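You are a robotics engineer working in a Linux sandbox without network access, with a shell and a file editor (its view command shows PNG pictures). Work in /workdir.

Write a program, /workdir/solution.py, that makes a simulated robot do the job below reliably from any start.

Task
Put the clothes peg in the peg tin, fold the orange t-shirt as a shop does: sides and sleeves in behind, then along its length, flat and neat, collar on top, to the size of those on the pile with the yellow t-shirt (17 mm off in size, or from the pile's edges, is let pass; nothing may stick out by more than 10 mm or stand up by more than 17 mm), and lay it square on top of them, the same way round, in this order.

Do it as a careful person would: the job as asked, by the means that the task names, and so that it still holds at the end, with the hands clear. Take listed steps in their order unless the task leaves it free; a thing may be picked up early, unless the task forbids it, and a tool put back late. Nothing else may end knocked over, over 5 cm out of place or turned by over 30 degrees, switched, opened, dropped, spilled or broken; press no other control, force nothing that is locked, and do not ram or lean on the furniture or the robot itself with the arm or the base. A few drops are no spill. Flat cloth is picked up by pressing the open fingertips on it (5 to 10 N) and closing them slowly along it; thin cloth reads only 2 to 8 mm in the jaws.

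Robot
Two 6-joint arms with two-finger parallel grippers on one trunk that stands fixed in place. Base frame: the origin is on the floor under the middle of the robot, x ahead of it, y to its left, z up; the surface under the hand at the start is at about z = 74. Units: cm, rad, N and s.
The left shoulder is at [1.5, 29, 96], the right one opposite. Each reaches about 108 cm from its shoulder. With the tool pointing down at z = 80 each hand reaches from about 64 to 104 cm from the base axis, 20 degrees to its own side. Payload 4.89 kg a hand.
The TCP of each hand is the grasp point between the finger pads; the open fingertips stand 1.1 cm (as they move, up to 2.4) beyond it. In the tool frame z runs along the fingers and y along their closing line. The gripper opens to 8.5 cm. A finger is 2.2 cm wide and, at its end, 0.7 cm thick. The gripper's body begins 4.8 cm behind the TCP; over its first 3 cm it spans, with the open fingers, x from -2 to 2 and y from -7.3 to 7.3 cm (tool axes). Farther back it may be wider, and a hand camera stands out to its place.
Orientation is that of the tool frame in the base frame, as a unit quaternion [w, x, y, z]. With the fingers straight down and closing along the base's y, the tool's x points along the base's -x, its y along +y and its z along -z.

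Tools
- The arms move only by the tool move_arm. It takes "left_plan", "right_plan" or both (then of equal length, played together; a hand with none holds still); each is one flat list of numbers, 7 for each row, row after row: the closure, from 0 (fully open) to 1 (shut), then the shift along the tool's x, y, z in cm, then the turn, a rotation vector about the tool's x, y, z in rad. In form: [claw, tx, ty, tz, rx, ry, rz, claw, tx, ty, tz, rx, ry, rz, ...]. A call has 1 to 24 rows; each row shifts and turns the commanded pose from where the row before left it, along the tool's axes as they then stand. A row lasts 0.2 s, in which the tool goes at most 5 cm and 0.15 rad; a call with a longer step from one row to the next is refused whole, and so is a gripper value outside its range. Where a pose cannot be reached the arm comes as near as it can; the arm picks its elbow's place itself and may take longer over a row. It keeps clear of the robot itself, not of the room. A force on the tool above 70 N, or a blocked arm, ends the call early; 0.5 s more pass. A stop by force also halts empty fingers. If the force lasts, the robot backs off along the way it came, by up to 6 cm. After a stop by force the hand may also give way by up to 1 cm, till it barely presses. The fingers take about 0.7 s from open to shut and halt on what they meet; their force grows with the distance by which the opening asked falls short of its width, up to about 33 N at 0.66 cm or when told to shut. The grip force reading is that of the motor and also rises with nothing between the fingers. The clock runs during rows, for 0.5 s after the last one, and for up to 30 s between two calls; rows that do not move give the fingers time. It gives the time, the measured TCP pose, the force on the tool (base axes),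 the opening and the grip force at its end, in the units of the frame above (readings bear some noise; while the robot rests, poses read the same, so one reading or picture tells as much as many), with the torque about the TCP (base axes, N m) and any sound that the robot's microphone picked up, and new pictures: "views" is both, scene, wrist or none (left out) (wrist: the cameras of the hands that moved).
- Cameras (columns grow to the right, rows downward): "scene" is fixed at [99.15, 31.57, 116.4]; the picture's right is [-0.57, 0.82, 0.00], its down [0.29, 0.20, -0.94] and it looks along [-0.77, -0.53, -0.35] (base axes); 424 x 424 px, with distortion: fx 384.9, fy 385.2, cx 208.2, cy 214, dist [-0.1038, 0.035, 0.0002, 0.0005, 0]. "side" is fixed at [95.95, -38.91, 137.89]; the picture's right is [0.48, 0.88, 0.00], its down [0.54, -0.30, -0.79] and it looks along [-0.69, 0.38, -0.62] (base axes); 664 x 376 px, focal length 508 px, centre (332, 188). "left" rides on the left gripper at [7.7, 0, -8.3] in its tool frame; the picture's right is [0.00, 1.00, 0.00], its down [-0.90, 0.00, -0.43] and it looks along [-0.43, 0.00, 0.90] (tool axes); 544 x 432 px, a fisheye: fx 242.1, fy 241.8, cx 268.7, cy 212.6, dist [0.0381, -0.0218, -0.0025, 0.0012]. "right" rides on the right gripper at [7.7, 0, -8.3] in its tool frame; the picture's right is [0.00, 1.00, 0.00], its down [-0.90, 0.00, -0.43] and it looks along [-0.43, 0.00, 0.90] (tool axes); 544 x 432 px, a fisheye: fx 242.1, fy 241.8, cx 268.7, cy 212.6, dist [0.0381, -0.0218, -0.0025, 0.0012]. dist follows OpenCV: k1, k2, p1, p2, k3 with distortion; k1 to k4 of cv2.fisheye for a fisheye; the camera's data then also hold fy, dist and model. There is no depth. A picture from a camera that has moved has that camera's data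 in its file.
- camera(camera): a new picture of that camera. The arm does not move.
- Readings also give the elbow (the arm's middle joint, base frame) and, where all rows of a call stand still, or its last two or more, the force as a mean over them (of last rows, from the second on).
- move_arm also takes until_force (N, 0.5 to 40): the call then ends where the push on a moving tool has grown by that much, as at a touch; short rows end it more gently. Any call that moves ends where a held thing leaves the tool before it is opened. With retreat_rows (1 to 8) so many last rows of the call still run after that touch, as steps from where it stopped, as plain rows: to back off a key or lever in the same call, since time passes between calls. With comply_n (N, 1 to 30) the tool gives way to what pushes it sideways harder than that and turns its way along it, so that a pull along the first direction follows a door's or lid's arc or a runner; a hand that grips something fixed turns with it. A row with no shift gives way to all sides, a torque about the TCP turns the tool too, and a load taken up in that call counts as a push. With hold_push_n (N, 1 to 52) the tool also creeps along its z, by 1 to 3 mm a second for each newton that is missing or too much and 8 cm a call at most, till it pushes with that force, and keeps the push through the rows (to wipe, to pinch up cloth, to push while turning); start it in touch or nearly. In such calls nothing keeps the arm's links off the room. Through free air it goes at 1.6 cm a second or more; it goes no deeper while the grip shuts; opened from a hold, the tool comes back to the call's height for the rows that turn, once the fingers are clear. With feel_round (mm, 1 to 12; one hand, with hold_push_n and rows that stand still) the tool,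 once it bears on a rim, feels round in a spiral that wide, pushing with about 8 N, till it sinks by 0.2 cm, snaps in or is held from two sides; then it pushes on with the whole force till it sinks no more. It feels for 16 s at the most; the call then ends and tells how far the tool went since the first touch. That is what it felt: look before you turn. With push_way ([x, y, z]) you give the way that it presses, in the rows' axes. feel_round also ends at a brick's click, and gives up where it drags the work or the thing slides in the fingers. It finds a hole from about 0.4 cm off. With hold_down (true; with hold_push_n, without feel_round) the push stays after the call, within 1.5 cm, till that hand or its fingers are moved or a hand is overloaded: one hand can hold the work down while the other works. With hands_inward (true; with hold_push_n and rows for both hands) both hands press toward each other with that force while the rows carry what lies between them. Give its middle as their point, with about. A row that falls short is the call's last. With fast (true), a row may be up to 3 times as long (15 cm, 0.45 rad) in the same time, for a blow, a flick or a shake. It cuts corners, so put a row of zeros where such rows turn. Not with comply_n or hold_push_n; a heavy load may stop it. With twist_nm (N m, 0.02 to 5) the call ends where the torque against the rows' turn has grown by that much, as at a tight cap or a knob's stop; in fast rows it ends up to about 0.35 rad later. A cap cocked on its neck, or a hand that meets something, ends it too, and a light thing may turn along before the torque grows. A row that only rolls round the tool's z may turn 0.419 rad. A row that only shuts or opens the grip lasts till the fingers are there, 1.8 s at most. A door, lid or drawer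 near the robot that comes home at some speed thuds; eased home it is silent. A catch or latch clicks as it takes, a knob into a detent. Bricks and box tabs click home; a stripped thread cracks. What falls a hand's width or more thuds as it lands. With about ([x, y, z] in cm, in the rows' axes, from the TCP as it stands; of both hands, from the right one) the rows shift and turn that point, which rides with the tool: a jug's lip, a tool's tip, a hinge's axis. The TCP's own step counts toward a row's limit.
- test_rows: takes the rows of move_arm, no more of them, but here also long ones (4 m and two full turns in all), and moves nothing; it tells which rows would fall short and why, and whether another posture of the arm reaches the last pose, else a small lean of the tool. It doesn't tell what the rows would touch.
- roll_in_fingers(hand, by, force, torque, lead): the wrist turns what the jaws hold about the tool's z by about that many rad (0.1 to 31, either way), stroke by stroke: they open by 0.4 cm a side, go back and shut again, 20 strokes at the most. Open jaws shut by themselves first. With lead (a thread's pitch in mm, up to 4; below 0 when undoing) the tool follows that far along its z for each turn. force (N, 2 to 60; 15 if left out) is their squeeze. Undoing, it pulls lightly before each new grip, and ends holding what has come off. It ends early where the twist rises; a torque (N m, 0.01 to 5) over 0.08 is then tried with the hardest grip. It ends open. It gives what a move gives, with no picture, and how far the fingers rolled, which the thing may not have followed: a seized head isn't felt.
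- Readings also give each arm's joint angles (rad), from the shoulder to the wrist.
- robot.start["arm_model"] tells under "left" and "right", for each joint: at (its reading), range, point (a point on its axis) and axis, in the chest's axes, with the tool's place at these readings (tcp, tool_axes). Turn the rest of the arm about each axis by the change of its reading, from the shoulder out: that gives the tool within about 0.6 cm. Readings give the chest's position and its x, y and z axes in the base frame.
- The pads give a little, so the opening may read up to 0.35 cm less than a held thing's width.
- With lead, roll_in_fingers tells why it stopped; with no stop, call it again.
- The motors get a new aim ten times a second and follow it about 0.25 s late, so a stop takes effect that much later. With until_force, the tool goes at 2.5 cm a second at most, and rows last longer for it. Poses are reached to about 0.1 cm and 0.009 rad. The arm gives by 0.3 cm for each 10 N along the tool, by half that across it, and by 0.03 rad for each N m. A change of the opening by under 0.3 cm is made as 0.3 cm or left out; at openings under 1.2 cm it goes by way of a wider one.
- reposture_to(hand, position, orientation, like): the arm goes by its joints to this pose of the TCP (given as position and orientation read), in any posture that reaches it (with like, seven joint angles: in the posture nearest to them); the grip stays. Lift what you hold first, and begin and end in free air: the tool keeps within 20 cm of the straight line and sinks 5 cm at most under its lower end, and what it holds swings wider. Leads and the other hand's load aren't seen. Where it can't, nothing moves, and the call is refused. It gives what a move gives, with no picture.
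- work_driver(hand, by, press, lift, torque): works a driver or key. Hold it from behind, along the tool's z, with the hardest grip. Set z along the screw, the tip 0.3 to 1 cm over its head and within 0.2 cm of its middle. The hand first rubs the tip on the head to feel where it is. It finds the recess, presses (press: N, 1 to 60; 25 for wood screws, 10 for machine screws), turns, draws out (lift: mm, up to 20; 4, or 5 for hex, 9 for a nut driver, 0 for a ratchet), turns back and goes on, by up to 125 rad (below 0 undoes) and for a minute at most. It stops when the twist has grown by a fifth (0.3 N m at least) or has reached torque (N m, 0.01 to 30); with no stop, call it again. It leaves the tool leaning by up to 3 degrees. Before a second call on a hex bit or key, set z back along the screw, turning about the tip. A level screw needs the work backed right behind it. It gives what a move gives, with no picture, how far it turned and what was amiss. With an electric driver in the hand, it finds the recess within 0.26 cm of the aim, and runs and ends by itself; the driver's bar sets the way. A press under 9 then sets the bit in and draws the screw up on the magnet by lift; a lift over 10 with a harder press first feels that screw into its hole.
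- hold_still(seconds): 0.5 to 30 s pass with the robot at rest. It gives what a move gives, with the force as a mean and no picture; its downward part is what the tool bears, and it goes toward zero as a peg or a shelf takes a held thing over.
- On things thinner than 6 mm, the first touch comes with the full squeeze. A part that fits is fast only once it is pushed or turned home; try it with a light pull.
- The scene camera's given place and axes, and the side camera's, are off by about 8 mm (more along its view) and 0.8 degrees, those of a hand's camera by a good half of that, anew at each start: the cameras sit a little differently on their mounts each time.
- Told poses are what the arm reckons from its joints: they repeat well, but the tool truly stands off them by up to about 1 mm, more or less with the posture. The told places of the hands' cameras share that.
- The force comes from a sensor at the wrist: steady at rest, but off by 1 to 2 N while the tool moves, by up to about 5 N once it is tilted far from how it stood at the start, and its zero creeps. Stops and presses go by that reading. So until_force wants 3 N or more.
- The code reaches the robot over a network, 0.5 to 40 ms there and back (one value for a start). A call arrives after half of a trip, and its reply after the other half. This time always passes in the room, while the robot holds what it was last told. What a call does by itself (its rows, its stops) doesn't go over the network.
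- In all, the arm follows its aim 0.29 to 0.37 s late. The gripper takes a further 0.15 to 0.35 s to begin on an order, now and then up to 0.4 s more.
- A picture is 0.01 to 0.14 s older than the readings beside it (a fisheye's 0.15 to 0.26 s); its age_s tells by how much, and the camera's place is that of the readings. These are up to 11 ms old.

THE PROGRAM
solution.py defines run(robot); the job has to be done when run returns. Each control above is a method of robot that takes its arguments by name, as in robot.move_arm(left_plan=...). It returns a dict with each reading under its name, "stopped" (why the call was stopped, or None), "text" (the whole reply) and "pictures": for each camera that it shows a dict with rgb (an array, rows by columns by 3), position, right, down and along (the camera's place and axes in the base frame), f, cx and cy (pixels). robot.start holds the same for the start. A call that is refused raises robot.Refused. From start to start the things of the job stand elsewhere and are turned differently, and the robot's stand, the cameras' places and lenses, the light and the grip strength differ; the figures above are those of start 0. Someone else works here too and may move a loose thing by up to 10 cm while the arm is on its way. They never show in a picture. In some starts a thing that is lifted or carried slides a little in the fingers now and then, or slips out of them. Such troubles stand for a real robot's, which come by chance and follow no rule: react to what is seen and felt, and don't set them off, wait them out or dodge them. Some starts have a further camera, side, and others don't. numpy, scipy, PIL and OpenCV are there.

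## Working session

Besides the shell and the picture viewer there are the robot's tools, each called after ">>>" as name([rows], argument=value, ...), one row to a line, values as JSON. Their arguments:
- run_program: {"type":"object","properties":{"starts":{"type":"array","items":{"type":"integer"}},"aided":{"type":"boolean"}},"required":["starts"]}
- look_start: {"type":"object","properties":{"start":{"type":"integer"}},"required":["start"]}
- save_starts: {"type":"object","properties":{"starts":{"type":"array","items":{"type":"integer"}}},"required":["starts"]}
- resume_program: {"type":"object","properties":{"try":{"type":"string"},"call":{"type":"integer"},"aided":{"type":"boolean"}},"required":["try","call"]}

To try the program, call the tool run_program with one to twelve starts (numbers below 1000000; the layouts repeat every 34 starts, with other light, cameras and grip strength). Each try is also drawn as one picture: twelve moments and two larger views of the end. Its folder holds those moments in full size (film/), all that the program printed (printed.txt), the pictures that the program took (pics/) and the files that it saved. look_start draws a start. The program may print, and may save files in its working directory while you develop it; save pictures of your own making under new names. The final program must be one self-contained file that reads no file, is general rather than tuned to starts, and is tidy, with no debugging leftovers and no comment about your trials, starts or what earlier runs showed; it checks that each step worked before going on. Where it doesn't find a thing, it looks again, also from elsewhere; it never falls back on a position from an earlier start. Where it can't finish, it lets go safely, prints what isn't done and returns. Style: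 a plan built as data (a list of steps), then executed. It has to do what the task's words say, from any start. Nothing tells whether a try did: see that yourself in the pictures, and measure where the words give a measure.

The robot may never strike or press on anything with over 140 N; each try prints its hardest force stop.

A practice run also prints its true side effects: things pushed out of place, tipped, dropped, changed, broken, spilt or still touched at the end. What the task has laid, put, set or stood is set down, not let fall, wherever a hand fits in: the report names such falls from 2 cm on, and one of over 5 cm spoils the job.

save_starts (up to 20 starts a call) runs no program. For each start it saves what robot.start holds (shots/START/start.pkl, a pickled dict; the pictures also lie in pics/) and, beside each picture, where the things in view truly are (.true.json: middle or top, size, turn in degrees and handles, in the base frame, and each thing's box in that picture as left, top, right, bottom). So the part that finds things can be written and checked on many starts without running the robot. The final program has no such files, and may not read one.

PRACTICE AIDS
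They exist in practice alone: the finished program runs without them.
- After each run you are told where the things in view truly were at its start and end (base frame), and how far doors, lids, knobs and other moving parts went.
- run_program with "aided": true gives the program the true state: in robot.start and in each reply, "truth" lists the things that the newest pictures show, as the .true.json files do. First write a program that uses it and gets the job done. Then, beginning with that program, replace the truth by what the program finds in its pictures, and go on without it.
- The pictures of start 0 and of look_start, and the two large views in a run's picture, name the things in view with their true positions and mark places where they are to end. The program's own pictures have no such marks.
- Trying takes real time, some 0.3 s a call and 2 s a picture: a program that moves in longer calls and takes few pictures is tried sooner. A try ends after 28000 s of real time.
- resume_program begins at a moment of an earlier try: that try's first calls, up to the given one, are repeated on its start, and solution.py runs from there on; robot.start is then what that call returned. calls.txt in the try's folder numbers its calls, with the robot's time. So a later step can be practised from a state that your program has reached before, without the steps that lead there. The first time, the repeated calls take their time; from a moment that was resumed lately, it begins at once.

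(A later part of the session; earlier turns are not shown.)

```bash
cd /workdir; cat src/f_steps.py
```

```text
# ---------------------------------------------------------------- the table and the peg

def survey(bench):
    """Looks the table over with both hand cameras, sets them right against each other and finds the things."""
    def shirt_in(view):
        shape = find_shirt(bench.colours(view, Grid(bench.shirt, 60, 2), TABLE + 3), bench.shirt)
        return shape and shape.centre

    found = [centre for centre in (shirt_in(bench.view(hand)) for hand in HANDS) if centre is not None]
    bench.shirt = min(found, key=lambda centre: norm(centre - bench.shirt)) if found else bench.search(shirt_in, bench.shirt, "orange shirt")
    stations = [("left", (2, 26), 48, 0), ("left", (0, 8), 34, -100), ("left", (4, 6), 44, 60),
                ("right", (-2, 6), 46, 85), ("right", (12, -16), 48, 0), ("right", (0, -14), 32, -90)]
    pictures = [(hand, bench.look(hand, bench.shirt + offset, height, yaw).picture) for hand, offset, height, yaw in stations]
    bench.mounts = calibrated_mounts(pictures, bench.shirt)
    views = [View(picture, bench.mounts[hand]) for hand, picture in pictures]
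    bench.shirt = next(centre for centre in (*map(shirt_in, views[3:]), bench.shirt) if centre is not None)
    bench.edge = find_edge(views, bench.shirt)

    def sought(finder, z, what):
        grid = Grid(bench.edge.world((25, 15)), 42, 4)
        return (finder([bench.colours(view, grid, z) for view in views[:4]])
                or bench.search(lambda view: finder([bench.colours(view, grid, z)]), bench.edge.world((20, 22)), what))

    bench.pile = sought(find_pile, TABLE + 3.4, "pile")
    bench.tin = sought(lambda plans: next(filter(None, map(find_tin, plans)), None), TABLE + 3, "peg tin")
    bench.peg = sought(lambda plans: find_peg(plans, (bench.shirt + bench.tin.origin) / 2), TABLE + 1, "clothes peg")
    bench.map_table(views)


def tin_in(bench, view):
    return find_tin(bench.colours(view, Grid(bench.tin.origin, 24, 5), TABLE + 3.5))


def peg_is_in_tin(bench):
    def finder(view):
        tin = tin_in(bench, view)
        if tin is None:
            return None
        bench.tin = tin
        colours = bench.colours(view, Grid(tin.origin, 6, 6), TABLE + 1.4)
        wood = (colours.red > -0.2) & (colours.yellow > -0.05) & (norm(colours.grid.places - tin.origin) < 4.6)
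        return colours.grid.area(colours.grid.opened(wood, 0.2)) > 3

    return bench.search(finder, bench.tin.origin, "peg tin", 28)


def take_peg(bench):
    """Picks the peg up, after a last look from close above it; gives the hand that holds it."""
    arms = bench.arms

    def finder(view):
        return find_peg([bench.colours(view, Grid(bench.peg.origin, 24, 6), TABLE + 1)], bench.peg.origin)

    bench.peg = bench.search(finder, bench.peg.origin, "clothes peg", 32, "left")
    for _ in range(4):
        hand = "left" if norm(bench.peg.origin - SHOULDER["left"][:2]) < 88 else "right"
        yaw = (bench.peg.angle + 110) % 180 - 110
        arms.travel({hand: (*reachable(hand, at(bench.peg.origin, TABLE + 11), pointing_down(yaw)), 4.4),
                     OTHER[hand]: bench.parked(OTHER[hand], bench.peg.origin)}, rest=1)
        aimed, seen = bench.peg, finder(bench.view(hand))
        bench.peg = seen or bench.search(finder, aimed.origin, "clothes peg", 32)
        if seen and norm(seen.origin - aimed.origin) < 1.5:
            break
    else:
        raise Trouble("the clothes peg does not show in one place")
    bench.refuge = bench.peg.origin, 10
    axes = pointing_down(yaw + (bench.peg.angle - yaw + 90) % 180 - 90)
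    arms.move({hand: [reachable(hand, at(bench.peg.origin, TABLE + 3), axes)]})
    arms.move({hand: [(at(bench.peg.origin, TABLE + 0.35),)]}, until_force=8)
    arms.move({hand: [(None, None, 0.0)]})
    if not 0.9 < arms.width(hand) < 2.4:
        let_go(arms, {hand: (0, 0)}, 4.4)
        raise Trouble("the peg is not in the jaws")
    arms.move({hand: [(arms.tip(hand) + 9 * UP,)]})
    return hand


def put_peg_in_tin(bench):
    """Sets the peg down on the tin's floor, from corner to corner."""
    arms = bench.arms
    if peg_is_in_tin(bench):
        return
    hand = take_peg(bench)
    for _ in range(4):
        aimed = bench.tin
        seen = (tin_in(bench, bench.look(hand, aimed.origin, 27, -15 * SIDE[hand], None, park=False))
                or tin_in(bench, bench.look(hand, aimed.origin, 45, 0, None, park=False)))
        if seen is None:
            raise Trouble("the peg tin is not to be seen")
        bench.tin = seen
        if norm(seen.origin - aimed.origin) < 2.5:
            break
    axes = pointing_down((bench.tin.angle + 15 * SIDE[hand]) % 90 - 45 - 15 * SIDE[hand])
    arms.move({hand: [reachable(hand, at(bench.tin.origin, z), axes) for z in (TABLE + 8, TABLE + 5)]})
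    arms.move({hand: [(at(bench.tin.origin, TABLE + 0.85),)]}, until_force=5)
    if arms.tip(hand)[2] > TABLE + 2.2:
        raise Trouble("the peg does not get down into the tin")
    let_go(arms, {hand: (0, 0)}, 3.4)


# ---------------------------------------------------------------- spreading the shirt

def loose_end(shape):
    """A bite at the corner of the cloth that sticks out farthest, along its more open side."""
    rays = shape.outline - shape.centre
    corner = np.argmax(norm(rays) + 0.15 * rays @ heading(-60))
    tip = shape.outline[corner]
    sides = []
    for way in (1, -1):
        run = np.roll(shape.outline, -corner, 0)[::way]
        near, far = (run[np.argmax(norm(run - tip) * (np.arange(len(run)) > 0) > cm)] for cm in (4, 6.5))
        along = unit(near - tip)
        sides.append((norm(far - shape.centre), Bite(tip + 4.0 * along + 1.9 * way * across(along), -along, -40)))
    return max(sides, key=lambda side: side[0])[1]


def drag_along(arms, line, twist):
    """Lets the shirt hang from the right hand, twisted so that its far sleeve lands last in line, and draws it out on the table."""
    arms.travel({"right": reachable("right", at(line.world((8, 0)), TABLE + 50), pointing_down(line.angle + twist))}, rest=3)
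    arms.move({"right": [reachable("right", at(line.world((ahead, 0)), TABLE + height), pointing_down(line.angle + share * twist))
                         for ahead, height, share in ((0, 43.5, 1), (21.5, 23, 0.7), (43, 3.5, 0))]})
    check_held(arms, ["right"])


def stretch_out(bench, shape, twist):
    """Draws the shirt out by a loose end, takes the end that trails, and lays it down taut over the table's edge."""
    arms = bench.arms
    line = bench.room_for([(-4, 13), (10, 14), (25, 12), (45, 4)], [Task(["left"], (0, 7), ASIDE), Task(["right"], (43, 0), None)],
                          [], (-90, -80, -70), (2, 4))
    pinch(arms, {"right": loose_end(shape)}, 4.2)
    arms.move({"right": [reachable("right", at(arms.tip("right"), TABLE + 24), arms.axes("right"))]})
    drag_along(arms, line, twist)
    view = bench.look("left", line.world((-3, 3)), 40, line.angle, park=False)
    trail = find_shirt(bench.colours(view, Grid(line.origin, 26, 6), TABLE + 0.8), line.world((8, 0)))
    if trail is None:
        raise Trouble("the trailing end of the shirt is not to be seen")
    inward = np.sign(twist) * line.left
    end = trail.outline[np.argmin(trail.outline @ (line.ahead + 0.35 * inward))]
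    pinch(arms, {"left": Bite(end + 2.3 * line.ahead + 2.0 * inward, -inward, line.angle)}, 4.2)

    lay = bench.room_for([(0, 17), (16, 17), (22, 24), (28, 23), (39, 19)], [], [Hold(0, 21, 38), Hold(37, 15, 1.5)],
                         (0, 5, -5, 10), (-4, -4))
    span = Span(arms)
    span.half = min(span.half, 20.4)
    span.move([(span.frame, TABLE + 22), (lay.moved(8), TABLE + 38), (lay, TABLE + 38)])
    span.tauten(21.8)
    span.move([(lay, TABLE + 30), (lay.moved(13), TABLE + 26), (lay.moved(28), TABLE + 11.6)])
    span.half = 15
    span.move([(lay.moved(37), TABLE + 1.5)])
    let_go(arms, dict.fromkeys(HANDS, (0, 0)), 4.2)
    bench.shirt = lay.world((24, 0))


def lay_by_hem(bench, shape, hem):
    """Lifts the shirt by both corners of its hem and lays it where the hands can fold it."""
    arms = bench.arms
    tasks = [Task(HANDS, (40, 15 * way), ASIDE) for way in (1, -1)]
    holds = [Hold(-2, 14.5, 45.5), Hold(40, 14.5, 1), Hold(41.5, 6, 1, AHEAD), Hold(0.5, 6, 2), Hold(18.5, 6.5, 1, AHEAD)]
    lay = bench.room_for([NECK_POINT, SHOULDER_POINT, (11, 22), (18, 24), (20, BODY_HALF), (43.3, BODY_HALF)], tasks,
                         holds, (0, -10, -5, *range(5, 71, 5)), (2, 20), [(-4, 18), (11, 19)])
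    upright = np.sign(hem.left[1])
    bites = {}
    for hand in HANDS:
        way = upright * SIDE[hand]
        side = hem.local(shape.edge(hem.world((-4, 0)), way * hem.left))[1] - way * 1.4
        anchor = shape.edge(hem.world((-8, side)), hem.ahead) - 2.2 * hem.ahead
        bites[hand] = Bite(anchor, hem.ahead, bearing(upright * hem.ahead) - lay.angle - 1)
    pinch(arms, bites, 3.2)
    span = Span(arms)
    hang = lay.moved(-2)
    span.move([(Frame(span.frame.origin - 4 * hem.ahead, span.frame.angle), TABLE + 8), (hang.moved(14), TABLE + 31),
               (hang.moved(4), TABLE + 45.5), (hang, TABLE + 45.5)])
    span.tauten(BODY_HALF + 1)
    span.half -= 0.6
    span.move([(hang, TABLE + 39), (lay.moved(34), TABLE + 6), (lay.moved(40.3), TABLE + 0.7)], rest=1)
    let_go(arms, dict.fromkeys(HANDS, 3 * lay.ahead))
    bench.shirt = lay.world((21, 0))


def spread_shirt(bench):
    """Brings the shirt to lie flat and face down, with its hem away from the robot."""
    lays, twists = 0, itertools.cycle((60, -60))
    for _ in range(7):
        shape = bench.see_shirt()
        axis, hem = find_flat_shirt(shape), find_hem(shape)
        if lays and axis is not None and not shape.face_up:
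            bench.axis = axis
            return
        lays = lays + 1 if hem is not None and lays < 2 else 0
        if lays:
            lay_by_hem(bench, shape, hem)
        else:
            stretch_out(bench, shape, next(twists))
    raise Trouble("the shirt does not get flat")


# ---------------------------------------------------------------- folding

def fold_over(bench, anchor, outward, crease, draw, height):
    """Pinches an edge and lays it over a crease so far beside the shirt's middle line, drawn toward the collar by so much."""
    arms, axis = bench.arms, bench.axis
    hand = bench.nearer_hand(anchor)
    arms.travel({OTHER[hand]: bench.parked(OTHER[hand], axis.world((20, 0)))})
    pinch(arms, {hand: Bite(anchor, outward, axis.angle)}, 2.8)
    along, aside = axis.local(anchor)
    target = axis.world((along - draw, 2 * crease - aside))
    middle, spoke = (anchor + target) / 2, (anchor - target) / 2
    yaw = yaw_of(arms.axes(hand))
    mirror = yaw + (2 * (axis.angle - yaw) + 90) % 180 - 90
    arms.move({hand: [reachable(hand, at(middle + spoke * np.cos(angle), TABLE + np.interp(angle, (0, np.pi), (0.6, height))
                                         + 0.9 * norm(spoke) * np.sin(angle)), pointing_down(yaw if angle < 1.5 else mirror))
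                      for angle in np.radians([30, 60, 90, 120, 150, 180])]}, step=3, rest=1)
    check_held(arms, [hand])
    return hand


def fold_side(bench, way):
    """Folds a side in by its corner of the hem."""
    axis, shape = bench.axis, bench.see_shirt()
    outward = way * axis.left
    anchor = shape.edge(axis.world((SHIRT_LENGTH - 3, 0)), outward) - 2.0 * outward
    anchor = shape.edge(anchor - 8 * axis.ahead, axis.ahead) - 2.4 * axis.ahead
    hand = fold_over(bench, anchor, outward, way * (bench.pile.width / 2 - HEM_IN), -0.3, 1.1)
    let_go(bench.arms, {hand: -1.5 * outward}, rise=0.3)


HEM_IN, SLEEVE_BITE, SLEEVE_DRAW, STRIP_IN = 1.6, 3.3, 1.4, 0.3


def fold_sleeve(bench, way, inset, height):
    """Folds a sleeve in by its outer edge, near the armpit's end of it, and draws it on till the shoulder is narrow enough."""
    arms, axis, shape = bench.arms, bench.axis, bench.see_shirt()
    local = axis.local(shape.outline) * (1, way)
    local = local[local[:, 0] < 25]
    station = np.clip(local[local[:, 1] > local[:, 1].max() - 4.5, 0].max() - SLEEVE_BITE, 11, 16.5)
    ends = [shape.edge(axis.world((station + shift, 0)), way * axis.left) for shift in (-1.2, 0, 1.2)]
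    outward = unit(way * axis.left + np.clip(way * (ends[0] - ends[2]) @ axis.left / 2.4, -0.2, 0.4) * axis.ahead)
    half = bench.pile.width / 2
    hand = fold_over(bench, ends[1] - 2.0 * outward, outward, way * (half - inset), SLEEVE_DRAW, height)
    middle = axis.world((8, 4 * way))
    shoulder = find_shirt(bench.colours(bench.view(hand), Grid(middle, 16, 6), TABLE + 1.6), middle)
    excess = shoulder and (way * axis.local(shoulder.outline)[:, 1])[axis.local(shoulder.outline)[:, 0] < 11].max() - (half - STRIP_IN)
    pull = min(1.5 * (excess or 0), 1.4, way * axis.local(arms.tip(hand)[:2])[1] + half - 2.4)
    if pull > 0.3:
        arms.move({hand: [(arms.tip(hand) - at(pull * (way * axis.left + 0.4 * axis.ahead), 0),)]}, step=2)
    let_go(arms, {hand: -1.5 * way * axis.left}, rise=0.3)


def folded_in(bench, way, stations, spare):
    """Whether a side of the shirt is no wider than the pile, with so much to spare, at stations along it."""
    reach = half_widths(bench.see_shirt(TABLE + 0.8), bench.axis, stations, [way])
    return bench.pile.width / 2 - 4.5 < reach.min() and reach.max() < bench.pile.width / 2 + spare


side_is_in = partial(folded_in, stations=(38, 40), spare=1.2)
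sleeve_is_in = partial(folded_in, stations=range(5, 40, 2), spare=2.0)


HEM_BITE, HEM_SHORT, PACKET_BITE = 2.0, -2.0, 3.5


def twin_bites(anchors, axis):
    """Bites for both hands at the far end of something that lies along an axis, with their cameras outward."""
    return {hand: Bite(anchors[hand], axis.ahead, axis.angle - 90 * SIDE[hand]) for hand in HANDS}


def fold_length(bench):
    """Takes the hem in both hands and lays it over to the collar."""
    arms = bench.arms
    shape = bench.see_shirt(TABLE + 0.9)
    axis = straightened(shape, bench.axis, (7, 10, 13, 16, 30, 34, 38))
    axis = axis.moved(axis.local(shape.outline)[:, 0].min() - NECK_POINT[0])
    aside = max(half_widths(shape, axis, [SHIRT_LENGTH - 2.5]).mean() - 2.2, 4.6)
    anchors = {hand: shape.edge(axis.world((30, SIDE[hand] * aside)), axis.ahead) - HEM_BITE * axis.ahead for hand in HANDS}
    pinch(arms, twin_bites(anchors, axis), HEM_BITE + 1.2, 0.3)
    span = Span(arms, rigid=True)
    span.half = norm(anchors["left"] - anchors["right"]) / 2 + 0.2
    start, end = axis.local(span.frame.origin)[0], HEM_SHORT + HEM_BITE
    middle, radius = (start + end) / 2, (start - end) / 2
    span.move([(axis.moved(middle + radius * np.cos(angle)), TABLE + 1.5 + 0.6 * radius * np.sin(angle))
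               for angle in np.radians([30, 60, 90, 120, 150])] + [(axis.moved(end), TABLE + 1.8)], step=3.5, rest=1)
    let_go(arms, dict.fromkeys(HANDS, -2.5 * axis.ahead))
    bench.axis, bench.shirt = axis, axis.world((10, 0))


def bounds(shape, frame):
    """The least and the greatest coordinates of a silhouette in a frame."""
    local = frame.local(shape.outline)
    return np.array([local.min(0), local.max(0)])


def has_pile_size(bench):
    shape = bench.see_shirt(TABLE + 1.1)
    size = np.ptp(bounds(shape, straightened(shape, bench.axis, (6, 9, 12, 15, 18))), axis=0)
    return (np.abs(size - (bench.pile.length, bench.pile.width)) < 2.2).all()


# ---------------------------------------------------------------- the pile

def shortfall(pile):
    """The shift that brings the pile's far corners within the reach of both hands."""
    spokes = [SHOULDER[hand][:2] - pile.frame.world((11.5, 6.5 * SIDE[hand])) for hand in HANDS]
    spoke = max(spokes, key=norm)
    return unit(spoke) * max(0, norm(spoke) - 107.6)


def pile_in_reach(bench):
    return norm(shortfall(bench.pile)) < 1.0


def draw_pile_near(bench):
    """Where the pile stands too far off, slides it nearer under the fingertips."""
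    bench.see_pile()
    if pile_in_reach(bench):
        return
    arms, pile, shift = bench.arms, bench.pile, shortfall(bench.pile)
    bench.pile_home = bench.pile_home or pile.frame
    hand = bench.nearer_hand(pile.frame.origin)
    spot = pile.frame.origin + unit(shift) * np.clip(norm(pile.frame.origin - SHOULDER[hand][:2]) - 96, 1, 8)
    tip, axes = reachable(hand, at(spot, pile.top + 3), pointing_down(bearing(outward_of(hand, spot))))
    arms.travel({hand: (*reachable(hand, tip + 4 * UP, axes), 7.0), OTHER[hand]: bench.parked(OTHER[hand], spot)})
    arms.move({hand: [(tip, axes)]})
    arms.move({hand: [(at(spot, pile.top - 2.5),)]}, step=0.5, until_force=10)
    arms.move({hand: [(arms.tip(hand) - 0.25 * UP,), (arms.tip(hand) + at(shift + 2.5 * unit(shift), -0.25),)]}, step=0.8)
    arms.move({hand: [(arms.tip(hand) + 8 * UP,)]})
    bench.pile = pile._replace(frame=Frame(pile.frame.origin + shift, pile.frame.angle))
    bench.see_pile()


def pile_is_home(bench):
    return bench.pile_home is None or norm(bench.pile.frame.origin - bench.pile_home.origin) < 3.8


def put_pile_back(bench):
    """Pushes the pile to where it stood, with both fingertips low down on one of its sides."""
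    if pile_is_home(bench):
        return
    arms, pile = bench.arms, bench.pile
    covered = norm(bench.shirt - pile.frame.origin) < 8
    before = bench.see_shirt(pile.top + 1.6).centre if covered else None
    shift = bench.pile_home.origin - pile.frame.origin
    shift -= 1.5 * unit(shift)
    half = np.array([pile.length, pile.width]) / 2
    ray = pile.frame.local(pile.frame.origin - shift) / half
    face = np.abs(ray) == np.abs(ray).max()
    inward = unit(pile.frame.origin - pile.frame.world(ray * face))
    contact = pile.frame.world(np.where(face, np.sign(ray), np.clip(ray / np.abs(ray).max(), -0.55, 0.55)) * half) - 1.2 * inward
    hand = bench.nearer_hand(contact)
    axes = leaned(pointing_down(bearing(inward)), 22, inward)

    def pose(offset, height):
        return reachable(hand, at(contact + offset, TABLE + height), axes)

    arms.travel({hand: (*pose(-3 * inward, 14), 4.5), OTHER[hand]: bench.parked(OTHER[hand], pile.frame.origin)})
    arms.move({hand: [pose(-3 * inward, 7)]})
    arms.move({hand: [pose(-3 * inward, 0.7), pose(0, 0.7), pose(shift / 2, 0.7), pose(shift, 0.7)]}, until_force=20)
    arms.move({hand: [reachable(hand, arms.tip(hand) + at(-2.5 * inward, height), axes) for height in (0, 12)]})
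    bench.pile = pile._replace(frame=Frame(pile.frame.origin + shift, pile.frame.angle))
    if covered:
        bench.shirt = bench.pile.frame.origin
        bench.pile = pile._replace(frame=Frame(pile.frame.origin + bench.see_shirt(pile.top + 1.6).centre - before, pile.frame.angle))
    else:
        bench.see_pile()


def slant_over(pile, hand):
    """How far the fingers have to swing to the pile's left for the hand to get over its far end."""
    axes = reachable(hand, at(pile.frame.world((10, 6.5 * SIDE[hand])), pile.top + 19), pointing_down(0))[1]
    return np.clip(np.degrees(np.arcsin(axes[:2, 2] @ pile.frame.left)), -24, 24)


def lay_on_pile(bench):
    """Lifts the packet by its fold and lays it on the pile toward the robot, which turns it face up."""
    arms = bench.arms
    shape = bench.see_shirt(TABLE + 1.1)
    axis = straightened(shape, bench.axis, (6, 9, 12, 15, 18))
    if abs(bench.axis.local(axis.world((12, 0)))[1]) < 1.5:
        axis = bench.axis
    fold = np.mean([axis.local(shape.edge(axis.world((10, aside)), axis.ahead))[0] for aside in (-5, 0, 5)])
    length = fold - bounds(shape, axis)[0, 0] + 1.3
    grip = axis.moved(fold - PACKET_BITE)
    bites = twin_bites({hand: grip.world((0, 6.5 * SIDE[hand])) for hand in HANDS}, axis)
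    pinch(arms, {hand: bite._replace(swing=slant_over(bench.pile, hand) * axis.left) for hand, bite in bites.items()},
          PACKET_BITE + 1.5, 0.4)
    span = Span(arms, rigid=True)
    span.half = 6.65
    span.move([(grip.moved(-1.5), TABLE + 7), (grip.moved(-10.5), TABLE + 18), (grip.moved(-13.5), TABLE + 22),
               (grip.moved(-11.5), TABLE + 27)], step=3.5)
    for _ in range(3):
        pile, top = bench.pile.frame, bench.pile.top
        span.move([(pile.moved(length / 2), top + length - 1.5)], step=4, rest=1)
        seen = bench.pile_in(bench.view("left"))
        if seen is None or norm(seen.frame.origin - pile.origin) < 2:
            break
        bench.pile = seen
    span.move([(pile.moved(length / 2 - 2.5), top + length - 6), (pile.moved(7.0 - length / 2), top + 3.8),
               (pile.moved(3.8 - length / 2), top + 1.1)], step=3, rest=1)
    let_go(arms, dict.fromkeys(HANDS, -3.5 * pile.ahead), rise=0.3)
    bench.shirt = pile.origin


def on_pile_within(bench, slack):
    """Whether the shirt lies face up with each of its edges so near to the pile's."""
    shape = bench.see_shirt(bench.pile.top + 1.6)
    off = bounds(shape, bench.pile.frame) - np.outer((-0.5, 0.5), (bench.pile.length, bench.pile.width))
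    return shape.face_up and np.abs(off).max() < slack


lies_on_pile = partial(on_pile_within, slack=6.0)
lies_square = partial(on_pile_within, slack=2.0)


def relief(bench):
    """Places on the packet, short of its rim and its neck, and their heights."""
    centre = bench.pile.frame.origin
    views = [bench.look(bench.nearer_hand(centre), centre + (0, aside), 31) for aside in (-6, 6)]
    grid = Grid(centre, 17, 8)
    shape = find_shirt(bench.colours(views[0], grid, bench.pile.top + 2), centre)
    if shape is None:
        raise Trouble("the shirt is not on the pile")
    neck = bench.pile.frame.world((bench.pile.length / 2, 0))
    inside = (shape.depths > 1.6) & (norm(grid.places - neck) > 5.5)
    heights = height_map(views, grid, bench.pile.top + np.arange(0, 6.5, 0.1)) * (shape.depths > 0.6)
    return grid.places[inside], ndimage.grey_opening(heights, 2 * grid.per_cm)[inside]


def pat_flat(bench):
    """Presses the highest parts of the packet down with the fingertips."""
    arms, hand = bench.arms, bench.nearer_hand(bench.pile.frame.origin)
    axes = pointing_down(bench.pile.frame.angle)
    for enough in (0.5, 0.8):
        places, heights = relief(bench)
        lofts = heights - np.median(heights)
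        if np.percentile(lofts, 99) < enough:
            return
        for _ in range(4):
            if lofts.max() < 0.5:
                break
            spot = places[lofts > lofts.max() - 0.15]
            spot = spot[np.argmin(norm(spot - np.median(spot, 0)))]
            above = reachable(hand, at(spot, heights.max() + 1.5), axes)
            arms.travel({hand: (above[0] + 2 * UP, above[1], 1.4)})
            arms.move({hand: [above]})
            arms.move({hand: [(at(spot, bench.pile.top + 0.8),)]}, step=0.5, until_force=6)
            arms.move({hand: [(above[0] + 2 * UP,)]}, step=2)
            lofts[norm(places - spot) < 4] = 0


# ---------------------------------------------------------------- the plan

def set_down(bench):
    """Lays whatever the hands hold down on the table, and opens them."""
    arms, (place, height) = bench.arms, bench.refuge
    carrier = next(filter(arms.holds, HANDS[::-1]), None)
    for hand in HANDS:
        if hand != carrier:
            let_go(arms, {hand: (0, 0)}, 4.2)
            arms.travel({hand: bench.parked(hand, place)})
    if carrier:
        axes = pointing_down(yaw_of(arms.axes(carrier)))
        arms.move({carrier: [reachable(carrier, at(xy, TABLE + z), axes)
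                             for xy, z in ((arms.tip(carrier), height), (place, height), (place, 6))]})
        arms.move({carrier: [(at(place, TABLE + 0.4),)]}, until_force=4)
        let_go(arms, {carrier: (0, 0)}, 4.2)


# A step's action is followed by its check, if it has one. Each time that either fails, the next of the step's remedies
# names the step to go on from; when none is left, the plan is given up.
Step = namedtuple("Step", "aim action check remedies")
AGAIN = None
SPREAD = "spread the shirt face down"
PLAN = [
    Step("find the things on the table", survey, None, [AGAIN]),
    Step("put the peg in the tin", put_peg_in_tin, peg_is_in_tin, [AGAIN] * 5),
    Step(SPREAD, spread_shirt, None, [AGAIN]),
    Step("fold the right side in", partial(fold_side, way=-1), partial(side_is_in, way=-1), [AGAIN, SPREAD]),
    Step("fold the left side in", partial(fold_side, way=1), partial(side_is_in, way=1), [AGAIN, SPREAD]),
    Step("fold the left sleeve in", partial(fold_sleeve, way=1, inset=0.6, height=1.2), partial(sleeve_is_in, way=1), [AGAIN, SPREAD]),
    Step("fold the right sleeve in", partial(fold_sleeve, way=-1, inset=1.25, height=1.9), partial(sleeve_is_in, way=-1), [AGAIN, SPREAD]),
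    Step("fold the shirt along its length", fold_length, has_pile_size, [SPREAD]),
    Step("bring the pile within reach", draw_pile_near, pile_in_reach, [AGAIN] * 3),
    Step("lay the shirt on the pile", lay_on_pile, lies_on_pile, [SPREAD]),
    Step("have the shirt lie flat and square", pat_flat, lies_square, []),
]
CLEARING_UP = [
    Step("leave the pile where it stood", put_pile_back, pile_is_home, [AGAIN] * 2),
]


def succeeds(bench, aim, action, check=None):
    """Does an action and checks it; one that only missed its hold is repeated at once."""
    for _ in range(3):
        try:
            action(bench)
            if check and not check(bench):
                raise Trouble("the result is not as it should be")
            return True
        except Trouble as trouble:
            print(f"Could not {aim}: {trouble}.")
            if not isinstance(trouble, Missed):
                break
    return False


def carry_out(bench, plan):
    """Goes through the steps of a plan; gives the aims that it did not get to."""
    aims, remedies = [step.aim for step in plan], [list(step.remedies) for step in plan]
    index = 0
    while index < len(plan):
        aim, action, check, _ = plan[index]
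        if succeeds(bench, aim, action, check):
            index += 1
            continue
        succeeds(bench, "set down what the hands hold", set_down)
        if not remedies[index]:
            break
        index = aims.index(remedies[index].pop(0) or aim)
    return aims[index:]


def run(robot):
    bench = Bench(robot)
    undone = carry_out(bench, PLAN) + carry_out(bench, CLEARING_UP)
    print("Not done: " + "; ".join(undone) + "." if undone else "Done.")
```

```bash
cd /workdir; cat src/b_pictures.py src/c_finding.py
```

```text
# ---------------------------------------------------------------- pictures

class Grid:
    """A square patch of the table as an image: rows run along x, columns along y."""

    def __init__(self, centre, radius, per_cm):
        self.origin = np.asarray(centre, float)[:2] - radius
        self.per_cm = per_cm
        self.size = int(2 * radius * per_cm) + 1
        self.places = self.xy(np.moveaxis(np.indices((self.size, self.size)), 0, -1))

    def xy(self, cells):
        return self.origin + np.asarray(cells, float) / self.per_cm

    def sample(self, image, xy, outside=0.0):
        cells = (np.reshape(xy, (-1, 2)) - self.origin).T * self.per_cm
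        return ndimage.map_coordinates(image, cells, output=float, order=1, cval=outside).reshape(np.shape(xy)[:-1])

    def morphed(self, mask, operation, cm):
        side = 2 * int(round(cm * self.per_cm)) + 1
        return cv2.morphologyEx(mask.astype(np.uint8), operation, cv2.getStructuringElement(cv2.MORPH_ELLIPSE, (side, side))) > 0

    def opened(self, mask, cm):
        return self.morphed(mask, cv2.MORPH_OPEN, cm)

    def grown(self, mask, cm):
        return self.morphed(mask, cv2.MORPH_DILATE, cm)

    def usual(self, image, cm):
        """The median of what lies within so many cm."""
        coarse = ndimage.median_filter(image[::self.per_cm, ::self.per_cm], 2 * int(cm) + 1)
        return cv2.resize(coarse, image.shape)

    def depth(self, mask):
        """The distance to the mask's outline, above zero inside it."""
        return (ndimage.distance_transform_edt(mask) - ndimage.distance_transform_edt(~mask) + 0.5 - mask) / self.per_cm

    def area(self, mask):
        return mask.sum() / self.per_cm ** 2

    def blobs(self, mask, least):
        """The connected parts of at least so many square cm, with their holes filled."""
        labels, _ = ndimage.label(mask)
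        sizes = np.bincount(labels.ravel())[1:]
        return [ndimage.binary_fill_holes(labels == i + 1) for i in np.flatnonzero(sizes >= least * self.per_cm ** 2)]

    def outline(self, mask):
        """The mask's outline, anticlockwise."""
        contours, _ = cv2.findContours(mask.astype(np.uint8), cv2.RETR_EXTERNAL, cv2.CHAIN_APPROX_NONE)
        return self.xy(max(contours, key=len)[:, 0, ::-1])


class View:
    """A picture of a hand camera, with the error of its mount (shift and turn, in its own axes) taken out."""

    def __init__(self, picture, mount, opening=FULL_OPENING):
        self.picture, self.opening = picture, opening
        told = np.array([picture["right"], picture["down"], picture["along"]], float).T
        self.position = np.array(picture["position"]) + told @ mount[:3]
        self.axes = told @ turned(mount[3:])

    def plan(self, grid, z):
        """The picture as seen from straight above on the level z, and where neither lens rim nor gripper hides it."""
        p, k = self.picture, self.picture["dist"]
        x, y, depth = np.moveaxis((np.insert(grid.places, 2, z, 2) - self.position) @ self.axes, -1, 0)
        radius = np.hypot(x, y) + 1e-9
        angle = np.minimum(np.arctan2(radius, depth), 1.5)
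        scale = angle * np.polyval([k[3], k[2], k[1], k[0], 1.0], angle ** 2) / radius
        right, down = np.float32(p["f"] * x * scale), np.float32(p["fy"] * y * scale)
        image = cv2.remap(p["rgb"], right + np.float32(p["cx"]), down + np.float32(p["cy"]), cv2.INTER_LINEAR)
        aside = np.abs(right)
        fingers = (down > 26) & (aside > 8.6 * self.opening if self.opening > 2 else (aside < 65) | (down > 45 + 0.55 * aside))
        return image, (np.hypot(right, down) < 262) & (down > 2 - p["cy"]) & (down < 135) & ~fingers

    def onto(self, points, z):
        """Where the rays through points meet the level z."""
        rays = points - self.position
        return self.position[:2] + rays[..., :2] * (z - self.position[2]) / rays[..., 2:]


def grain_matches(grid, first, second):
    """Spots of the table's grain in two plans: where each shows them, and how sharply in each direction."""
    (a, a_valid), (b, b_valid) = first, second
    half, search = int(3.5 * grid.per_cm), int(2.2 * grid.per_cm)
    rim = half + search
    usable = ndimage.minimum_filter(a_valid & b_valid, 2 * half + 1)
    for r, c in itertools.product(range(rim, grid.size - rim, half), repeat=2):
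        if not usable[r, c]:
            continue
        score = cv2.matchTemplate(b[r - rim:r + rim + 1, c - rim:c + rim + 1],
                                  a[r - half:r + half + 1, c - half:c + half + 1], cv2.TM_CCOEFF_NORMED)
        i, j = np.unravel_index(score.argmax(), score.shape)
        if score[i, j] < 0.55 or min(i, j) == 0 or max(i, j) == 2 * search:
            continue
        s = score[i - 1:i + 2, j - 1:j + 2].astype(float)
        twist = (s[0, 2] + s[2, 0] - s[0, 0] - s[2, 2]) / 4
        bend = np.array([[2 * s[1, 1] - s[0, 1] - s[2, 1], twist], [twist, 2 * s[1, 1] - s[1, 0] - s[1, 2]]])
        if np.linalg.eigvalsh(bend)[0] > 0.002:
            fine = np.linalg.solve(bend, [s[2, 1] - s[0, 1], s[1, 2] - s[1, 0]]) / 2
            yield grid.xy((r, c)), grid.xy(fine + (r + i - search, c + j - search)), np.linalg.cholesky(bend).T


def calibrated_mounts(pictures, centre):
    """The errors of both hand cameras' mounts that make their (hand, picture) of the table agree."""
    grid = Grid(centre, 38, 4)
    views, plans = [View(picture, np.zeros(6)) for _, picture in pictures], []
    for view in views:
        image, valid = view.plan(grid, TABLE)
        grey = np.log(image.astype(np.float32).mean(2) + 8)
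        detail = cv2.GaussianBlur(grey, (0, 0), 0.8) - cv2.GaussianBlur(grey, (0, 0), 4)
        steep = norm(grid.places - view.position[:2]) < 1.1 * (view.position[2] - TABLE)
        plans.append((np.clip(detail, -0.05, 0.05), valid & steep))
    pairs = []
    for pair in itertools.combinations(range(len(views)), 2):
        found = [np.array(part) for part in zip(*grain_matches(grid, plans[pair[0]], plans[pair[1]]))]
        if found:
            rays = [(np.insert(xy, 2, TABLE, 1) - views[k].position) @ views[k].axes for k, xy in zip(pair, found)]
            pairs.append((pair, rays, found[2]))

    def misfit(values):
        mounts = dict(zip(HANDS, values.reshape(2, 6)))
        trial = [View(picture, mounts[hand]) for hand, picture in pictures]
        parts = [0.02 * values / np.tile([0.5, 0.5, 0.5, 0.01, 0.01, 0.01], 2)]
        for pair, rays, weight in pairs:
            a, b = (trial[k].onto(trial[k].position + ray @ trial[k].axes.T, TABLE) for k, ray in zip(pair, rays))
            parts.append(np.einsum("nij,nj->ni", weight, a - b).ravel())
        return np.concatenate(parts)

    values = np.zeros(12)
    for scale in (0.2, 0.06, 0.02):
        values = optimize.least_squares(misfit, values, loss="cauchy", f_scale=scale, x_scale="jac", max_nfev=25).x
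    return dict(zip(HANDS, values.reshape(2, 6)))


def tints(image):
    """Redness, yellowness and brightness, on a logarithmic scale."""
    red, green, blue = np.moveaxis(np.log(cv2.GaussianBlur(image.astype(np.float32), (0, 0), 0.7) + 6), -1, 0)
    return np.stack([red - green, green - blue, green], -1)


class Colours:
    """How the colours of a view's plan differ from those of the bare table, whose front edge is given."""

    def __init__(self, view, edge, grid, z):
        wide = Grid(view.position, 32, 1)
        image, valid = view.plan(wide, TABLE)
        tint = tints(image)[valid & (edge.local(wide.places)[..., 0] > 1)]
        wood = tint[(np.abs(tint[:, :2] - (0.13, 0.33)) < (0.23, 0.33)).all(1) & (tint[:, 2] > 3.8)]
        image, self.valid = view.plan(grid, z)
        reference = np.median(wood, 0) if len(wood) > 50 else (0.15, 0.3, 5.0)
        self.red, self.yellow, self.light = np.moveaxis(tints(image) - reference, -1, 0)
        self.orange = np.minimum(self.red - 0.5 * self.yellow, self.red + 0.05)
        self.on_table = edge.local(grid.places)[..., 0] > 0.3
        self.view, self.edge, self.grid, self.z = view, edge, grid, z

    def cloth(self):
        """All that is orange, even where glare pales it; its blurred rim counts from half of the strength nearby."""
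        faint = self.valid & (self.orange > np.where(self.on_table, 0.065, 0.2))
        nearby = ndimage.maximum_filter(self.orange, int(1.6 * self.grid.per_cm))
        rim = self.grid.grown(self.grid.opened(~faint, 0.6), 0.5)
        return self.grid.opened(faint & ~(rim & (self.orange < 0.45 * nearby)), 0.2)

    def yellow_cloth(self):
        return self.valid & (self.yellow > 0.38) & (self.orange < -0.1)

    def green(self):
        return self.valid & (self.red < -0.33) & (self.yellow > -0.45) & (self.yellow > 0.6 * self.red)

    def white_or_blue(self):
        return self.valid & (self.red < 0.08) & (self.yellow < -0.08)

    def bare(self):
        return (self.red > -0.22) & (self.yellow < 0.42) & (self.light > -1.35) & (self.orange < 0.17)

    def plain(self):
        """What has the table's colour and does not stand out from its surroundings."""
        layers = ((self.red, 0.1), (self.yellow, 0.13), (self.light, 0.45))
        return np.all([np.abs(layer - self.grid.usual(layer, 5)) < most for layer, most in layers], 0) & self.bare()


def height_map(views, grid, levels):
    """For each place, the level at which two views of the cloth's weave agree best."""
    def blurred(image, cm):
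        return cv2.GaussianBlur(image, (0, 0), cm * grid.per_cm)

    def weave(view, z):
        grey = np.log(view.plan(grid, z)[0].astype(np.float32).mean(2) + 8)
        detail = blurred(grey, 0.08) - blurred(grey, 0.5)
        return detail / np.sqrt(blurred(detail ** 2, 0.5) + 1e-5)

    return levels[np.argmax([blurred(weave(views[0], z) * weave(views[1], z), 0.9) for z in levels], 0)]


# ---------------------------------------------------------------- finding things

# The flat shirt: ahead from the middle of its neck toward the hem, and to the left.
SHIRT_LENGTH, BODY_HALF = 42.6, 16.0
NECK_POINT, SHOULDER_POINT, CUFF_TOP, CUFF_BOTTOM, ARMPIT = np.array(
    [(-1.6, 5.5), (2.7, 13.5), (8.5, 23.0), (16.3, 20.0), (15.8, 15.7)])
SHIRT_OUTLINE = mirrored([(0, 0), NECK_POINT, SHOULDER_POINT, CUFF_TOP, CUFF_BOTTOM, ARMPIT, (SHIRT_LENGTH, BODY_HALF)])
# A folded shirt: ahead from its middle toward the collar, and to the left, in halves of its length and width.
FOLDED_OUTLINE = mirrored([(0.88, 0), (0.91, 0.35), (1.0, 0.57), (0.87, 0.68), (0.8, 1.0), (-0.9, 0.95), (-0.98, 0.85), (-1.0, 0)])

TIN_SIDE = 11.0

Pile = namedtuple("Pile", "frame length width top")


class Shape:
    """The orange shirt's silhouette on the table."""

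    def __init__(self, colours, mask):
        self.grid, self.table_edge, self.mask = colours.grid, colours.edge, mask
        self.depths = self.grid.depth(mask)
        self.outline = self.grid.outline(mask)
        self.centre = self.grid.places[mask].mean(0)
        self.face_up = self.grid.area(self.grid.opened(mask & colours.white_or_blue(), 0.3)) > 4

    def on_table(self, frame, model):
        """Those of the points given in a frame at which the cloth would not hang over the table's edge."""
        return model[self.table_edge.local(frame.world(model))[:, 0] > 1.5]

    def depth(self, xy):
        return self.grid.sample(self.depths, xy, -10.0)

    def edge(self, start, direction):
        """The last of the cloth along a ray."""
        points = start + np.arange(0, 30, 0.1)[:, None] * direction
        inside = np.flatnonzero(self.depth(points) > 0)
        if not len(inside):
            raise Trouble("the shirt does not lie where it should")
        return points[inside[-1]]

    def fitted(self, frame, model):
        """The frame, moved so that points given in it lie on the outline, and how far inside each then is."""
        def misfit(change):
            return self.depth(frame.moved(*change).world(model))

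        change = np.zeros(3)
        for scale in (2.0, 0.4):
            change = optimize.least_squares(misfit, change, loss="cauchy", f_scale=scale, x_scale=(1, 1, 3)).x
        return frame.moved(*change), misfit(change)


def find_shirt(colours, near):
    """The orange thing nearest to a place, or None."""
    grid = colours.grid
    blobs = [blob for blob in grid.blobs(colours.cloth(), 70) if np.percentile(colours.orange[blob], 80) > 0.15]
    if not blobs:
        return None
    return Shape(colours, min(blobs, key=lambda blob: np.percentile(norm(grid.places[blob] - near), 20)))


def find_edge(views, shirt):
    """The table's front edge: a frame on it whose ahead points into the table."""
    grid = Grid(shirt - (18, 0), 36, 4)
    steps = []
    for view in views:
        image, valid = view.plan(grid, TABLE)
        step = ndimage.gaussian_filter(tints(image) * (3, 2, 1), (1.2, 2, 0), order=(1, 0, 0))
        steps.append(np.where(ndimage.minimum_filter(valid, 7), np.minimum(norm(step), 0.06), np.nan))
    steps = np.ma.masked_invalid(steps)
    agreed = steps.sum(0).filled(0) / np.maximum(steps.count(0), 4)
    line = spaced([(0, -30), (0, 30)], 0.5)
    frames = [Frame(shirt, angle).moved(-back) for angle in np.arange(-12, 12.1, 1) for back in np.arange(10, 50, 0.25)]
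    strengths = np.percentile(grid.sample(agreed, np.array([frame.world(line) for frame in frames])), 30, axis=1)
    backs = np.array([frame.local(shirt)[0] for frame in frames])
    nearest = backs[strengths > 0.62 * strengths.max()].min()
    return frames[np.argmax(strengths * (backs < nearest + 2.5))]


def find_tin(colours):
    """A frame on the middle of the green tin, along one of its sides, or None."""
    for blob in colours.grid.blobs(colours.green(), 25):
        middle, sides, angle = cv2.minAreaRect(np.float32(colours.grid.places[blob]))
        if 8.5 < min(sides) and max(sides) < 18:
            return Frame(middle, angle)
    return None


def find_peg(plans, near):
    """A frame on the peg, ahead along it, or None: a short bar, yellower than the table, with plain table on three sides."""
    grid = plans[0].grid
    tans, others = [], []
    for colours in plans:
        shirt = grid.grown(grid.opened(colours.cloth(), 1.3), 0.5)
        other = ~(colours.on_table & colours.bare()) & ~shirt
        tan = np.clip(colours.yellow - grid.usual(colours.yellow, 4.5), 0, 0.2)
        tans.append(np.where(colours.valid, tan * ~shirt * (np.abs(colours.orange) < 0.2) * (colours.light > -1.5), np.nan))
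        others.append(np.where(colours.valid, np.where(other, 0.2, tan * ~shirt), np.nan))
    tan, other = (np.float32(np.ma.masked_invalid(layers).mean(0).filled(unseen)) for layers, unseen in ((tans, 0), (others, 0.2)))
    likely = np.exp(-(norm(grid.places - near) / 30) ** 2)
    patch = Grid((0, 0), 8, grid.per_cm)

    def mean(image, part):
        return cv2.filter2D(image, -1, np.float32(part / part.sum()))

    best, peg = 0.0, None
    for angle in range(-90, 90, 5):
        along, aside = np.moveaxis(Frame((0, 0), angle).local(patch.places), -1, 0)
        round_it = [(np.abs(along) < 4) & (np.abs(way * aside - 2.4) < 0.9) for way in (1, -1)]
        round_it += [(np.abs(way * along - 6) < 1.5) & (np.abs(aside) < 1) for way in (1, -1)]
        second = np.sort([mean(other, part) for part in round_it], 0)[2]
        contrast = mean(tan, (np.abs(along) < 3.8) & (np.abs(aside) < 0.9)) - 1.5 * second
        score = contrast * likely * (contrast > 0.07)
        if score.max() > best:
            best, peg = score.max(), Frame(grid.places[np.unravel_index(score.argmax(), score.shape)], angle)
    return peg


def find_pile(plans, known=None):
    """The yellow shirt on its pile, ahead toward its collar, or None; a known pile gives its size and height."""
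    sights, guess = [], None
    for colours in plans:
        grid = colours.grid
        mask = max(grid.blobs(colours.yellow_cloth(), 40), key=np.sum, default=None)
        if mask is None:
            continue
        hidden = grid.grown(~colours.valid | grid.opened(colours.cloth(), 1.8), 0.8)
        outline = grid.outline(mask)[::3]
        sights.append((colours.view, np.insert(outline[grid.sample(hidden, outline, 1) < 0.5], 2, colours.z, 1)))
        if guess is None or grid.area(mask) > guess[0]:
            guess = grid.area(mask), grid.places[mask].mean(0)
    if sum(len(points) for _, points in sights) < 40:
        return None
    model = Grid((0, 0), 20, 10)
    usual, firmness = np.array([21.8, 17.9, TABLE + 3.9] if known is None else known[1:]), np.array([3, 3, 12])
    inside = np.zeros((model.size, model.size), np.uint8)
    cv2.fillPoly(inside, [np.int32(np.round((FOLDED_OUTLINE * usual[:2] / 2 - model.origin) * model.per_cm))[:, ::-1]], 1)
    depths = model.depth(inside > 0)

    def misfit(values):
        points = np.vstack([view.onto(seen, values[5] - 0.8) for view, seen in sights])
        local = Frame(values[:2], values[2]).local(points) * usual[:2] / values[3:5]
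        return np.append(model.sample(depths, local, -8.0), (values[3:] - usual) * (firmness if known is None else 30))

    starts = [(*guess[1], angle) for angle in range(0, 360, 45)]
    if known is not None:
        starts = [(*known.frame.origin, known.frame.angle), (*guess[1], known.frame.angle)]
    fit = min((optimize.least_squares(misfit, (*start, *usual), loss="soft_l1", f_scale=0.2, x_scale=(1, 1, 5, 1, 1, 1))
               for start in starts), key=lambda fit: fit.cost)
    if np.median(np.abs(fit.fun)) > 0.4:
        return None
    return Pile(Frame(fit.x[:2], fit.x[2]), *np.clip(fit.x[3:], usual - 0.5, usual + 0.5))


def has_corners(shape, hem, slack):
    return shape.depth(hem.world([(0, BODY_HALF), (0, -BODY_HALF)])).min() > -slack


def find_hem(shape):
    """A frame on the middle of the hem, ahead out of the shirt, or None: a straight end between two square corners."""
    model = spaced([(-10, BODY_HALF), (0, BODY_HALF), (0, -BODY_HALF), (-10, -BODY_HALF)], 1.0)
    corners = cv2.approxPolyDP(np.float32(shape.outline), 1.2, True)[:, 0]
    best, hem = 0.55, None
    for a, b in zip(corners, np.roll(corners, -1, 0)):
        if norm(b - a) > 12:
            side = Frame((a + b) / 2, bearing(b - a) - 90)
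            spare = abs(BODY_HALF - norm(b - a) / 2)
            for shift in (0, spare, -spare):
                frame, misfit = shape.fitted(side.moved(0, shift), model)
                close = np.exp(-(misfit / 2.0) ** 2)
                score = min(close[:8].mean(), close[-8:].mean()) * close[8:-8].mean()
                if score > best and has_corners(shape, frame, 2.0):
                    best, hem = score, frame
    return hem


def find_flat_shirt(shape):
    """The frame of the shirt if it lies open from hem to neck, else None."""
    hem = find_hem(shape)
    if hem is None:
        return None
    body = spaced([(22, BODY_HALF), (SHIRT_LENGTH, BODY_HALF), (SHIRT_LENGTH, -BODY_HALF), (22, -BODY_HALF)], 2.0)
    neck = spaced(mirrored([(0, 0), NECK_POINT, (NECK_POINT + SHOULDER_POINT) / 2])[[2, 1, 0, 4, 3]], 0.7)
    frame = hem.moved(-SHIRT_LENGTH)
    frame, misfit = shape.fitted(frame, shape.on_table(frame, np.vstack([body, neck])))
    has_shoulders = (shape.depth(frame.world(shape.on_table(frame, spaced([(5, 11), (5, -11)], 2)))) > 0).all()
    fits = np.percentile(np.abs(misfit), 85) < 1.6
    return frame if fits and has_shoulders and has_corners(shape, frame.moved(SHIRT_LENGTH), 3.0) else None


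def straightened(shape, frame, stations):
    """The frame, moved onto the middle line of a folded shirt, whose sides are taken at stations along it."""
    for _ in range(2):
        middles = [np.mean([frame.local(shape.edge(frame.world((s, 0)), way * frame.left))[1] for way in (1, -1)])
                   for s in stations]
        slope, offset = np.polyfit(stations, middles, 1)
        frame = frame.moved(0, offset, np.degrees(np.arctan(slope)))
    return frame


def half_widths(shape, frame, stations, ways=(1, -1)):
    """How far the cloth reaches to the left (1) and to the right (-1) at stations along a frame."""
    return np.array([[way * frame.local(shape.edge(frame.world((s, 0)), way * frame.left))[1] for way in ways]
                     for s in stations])
```

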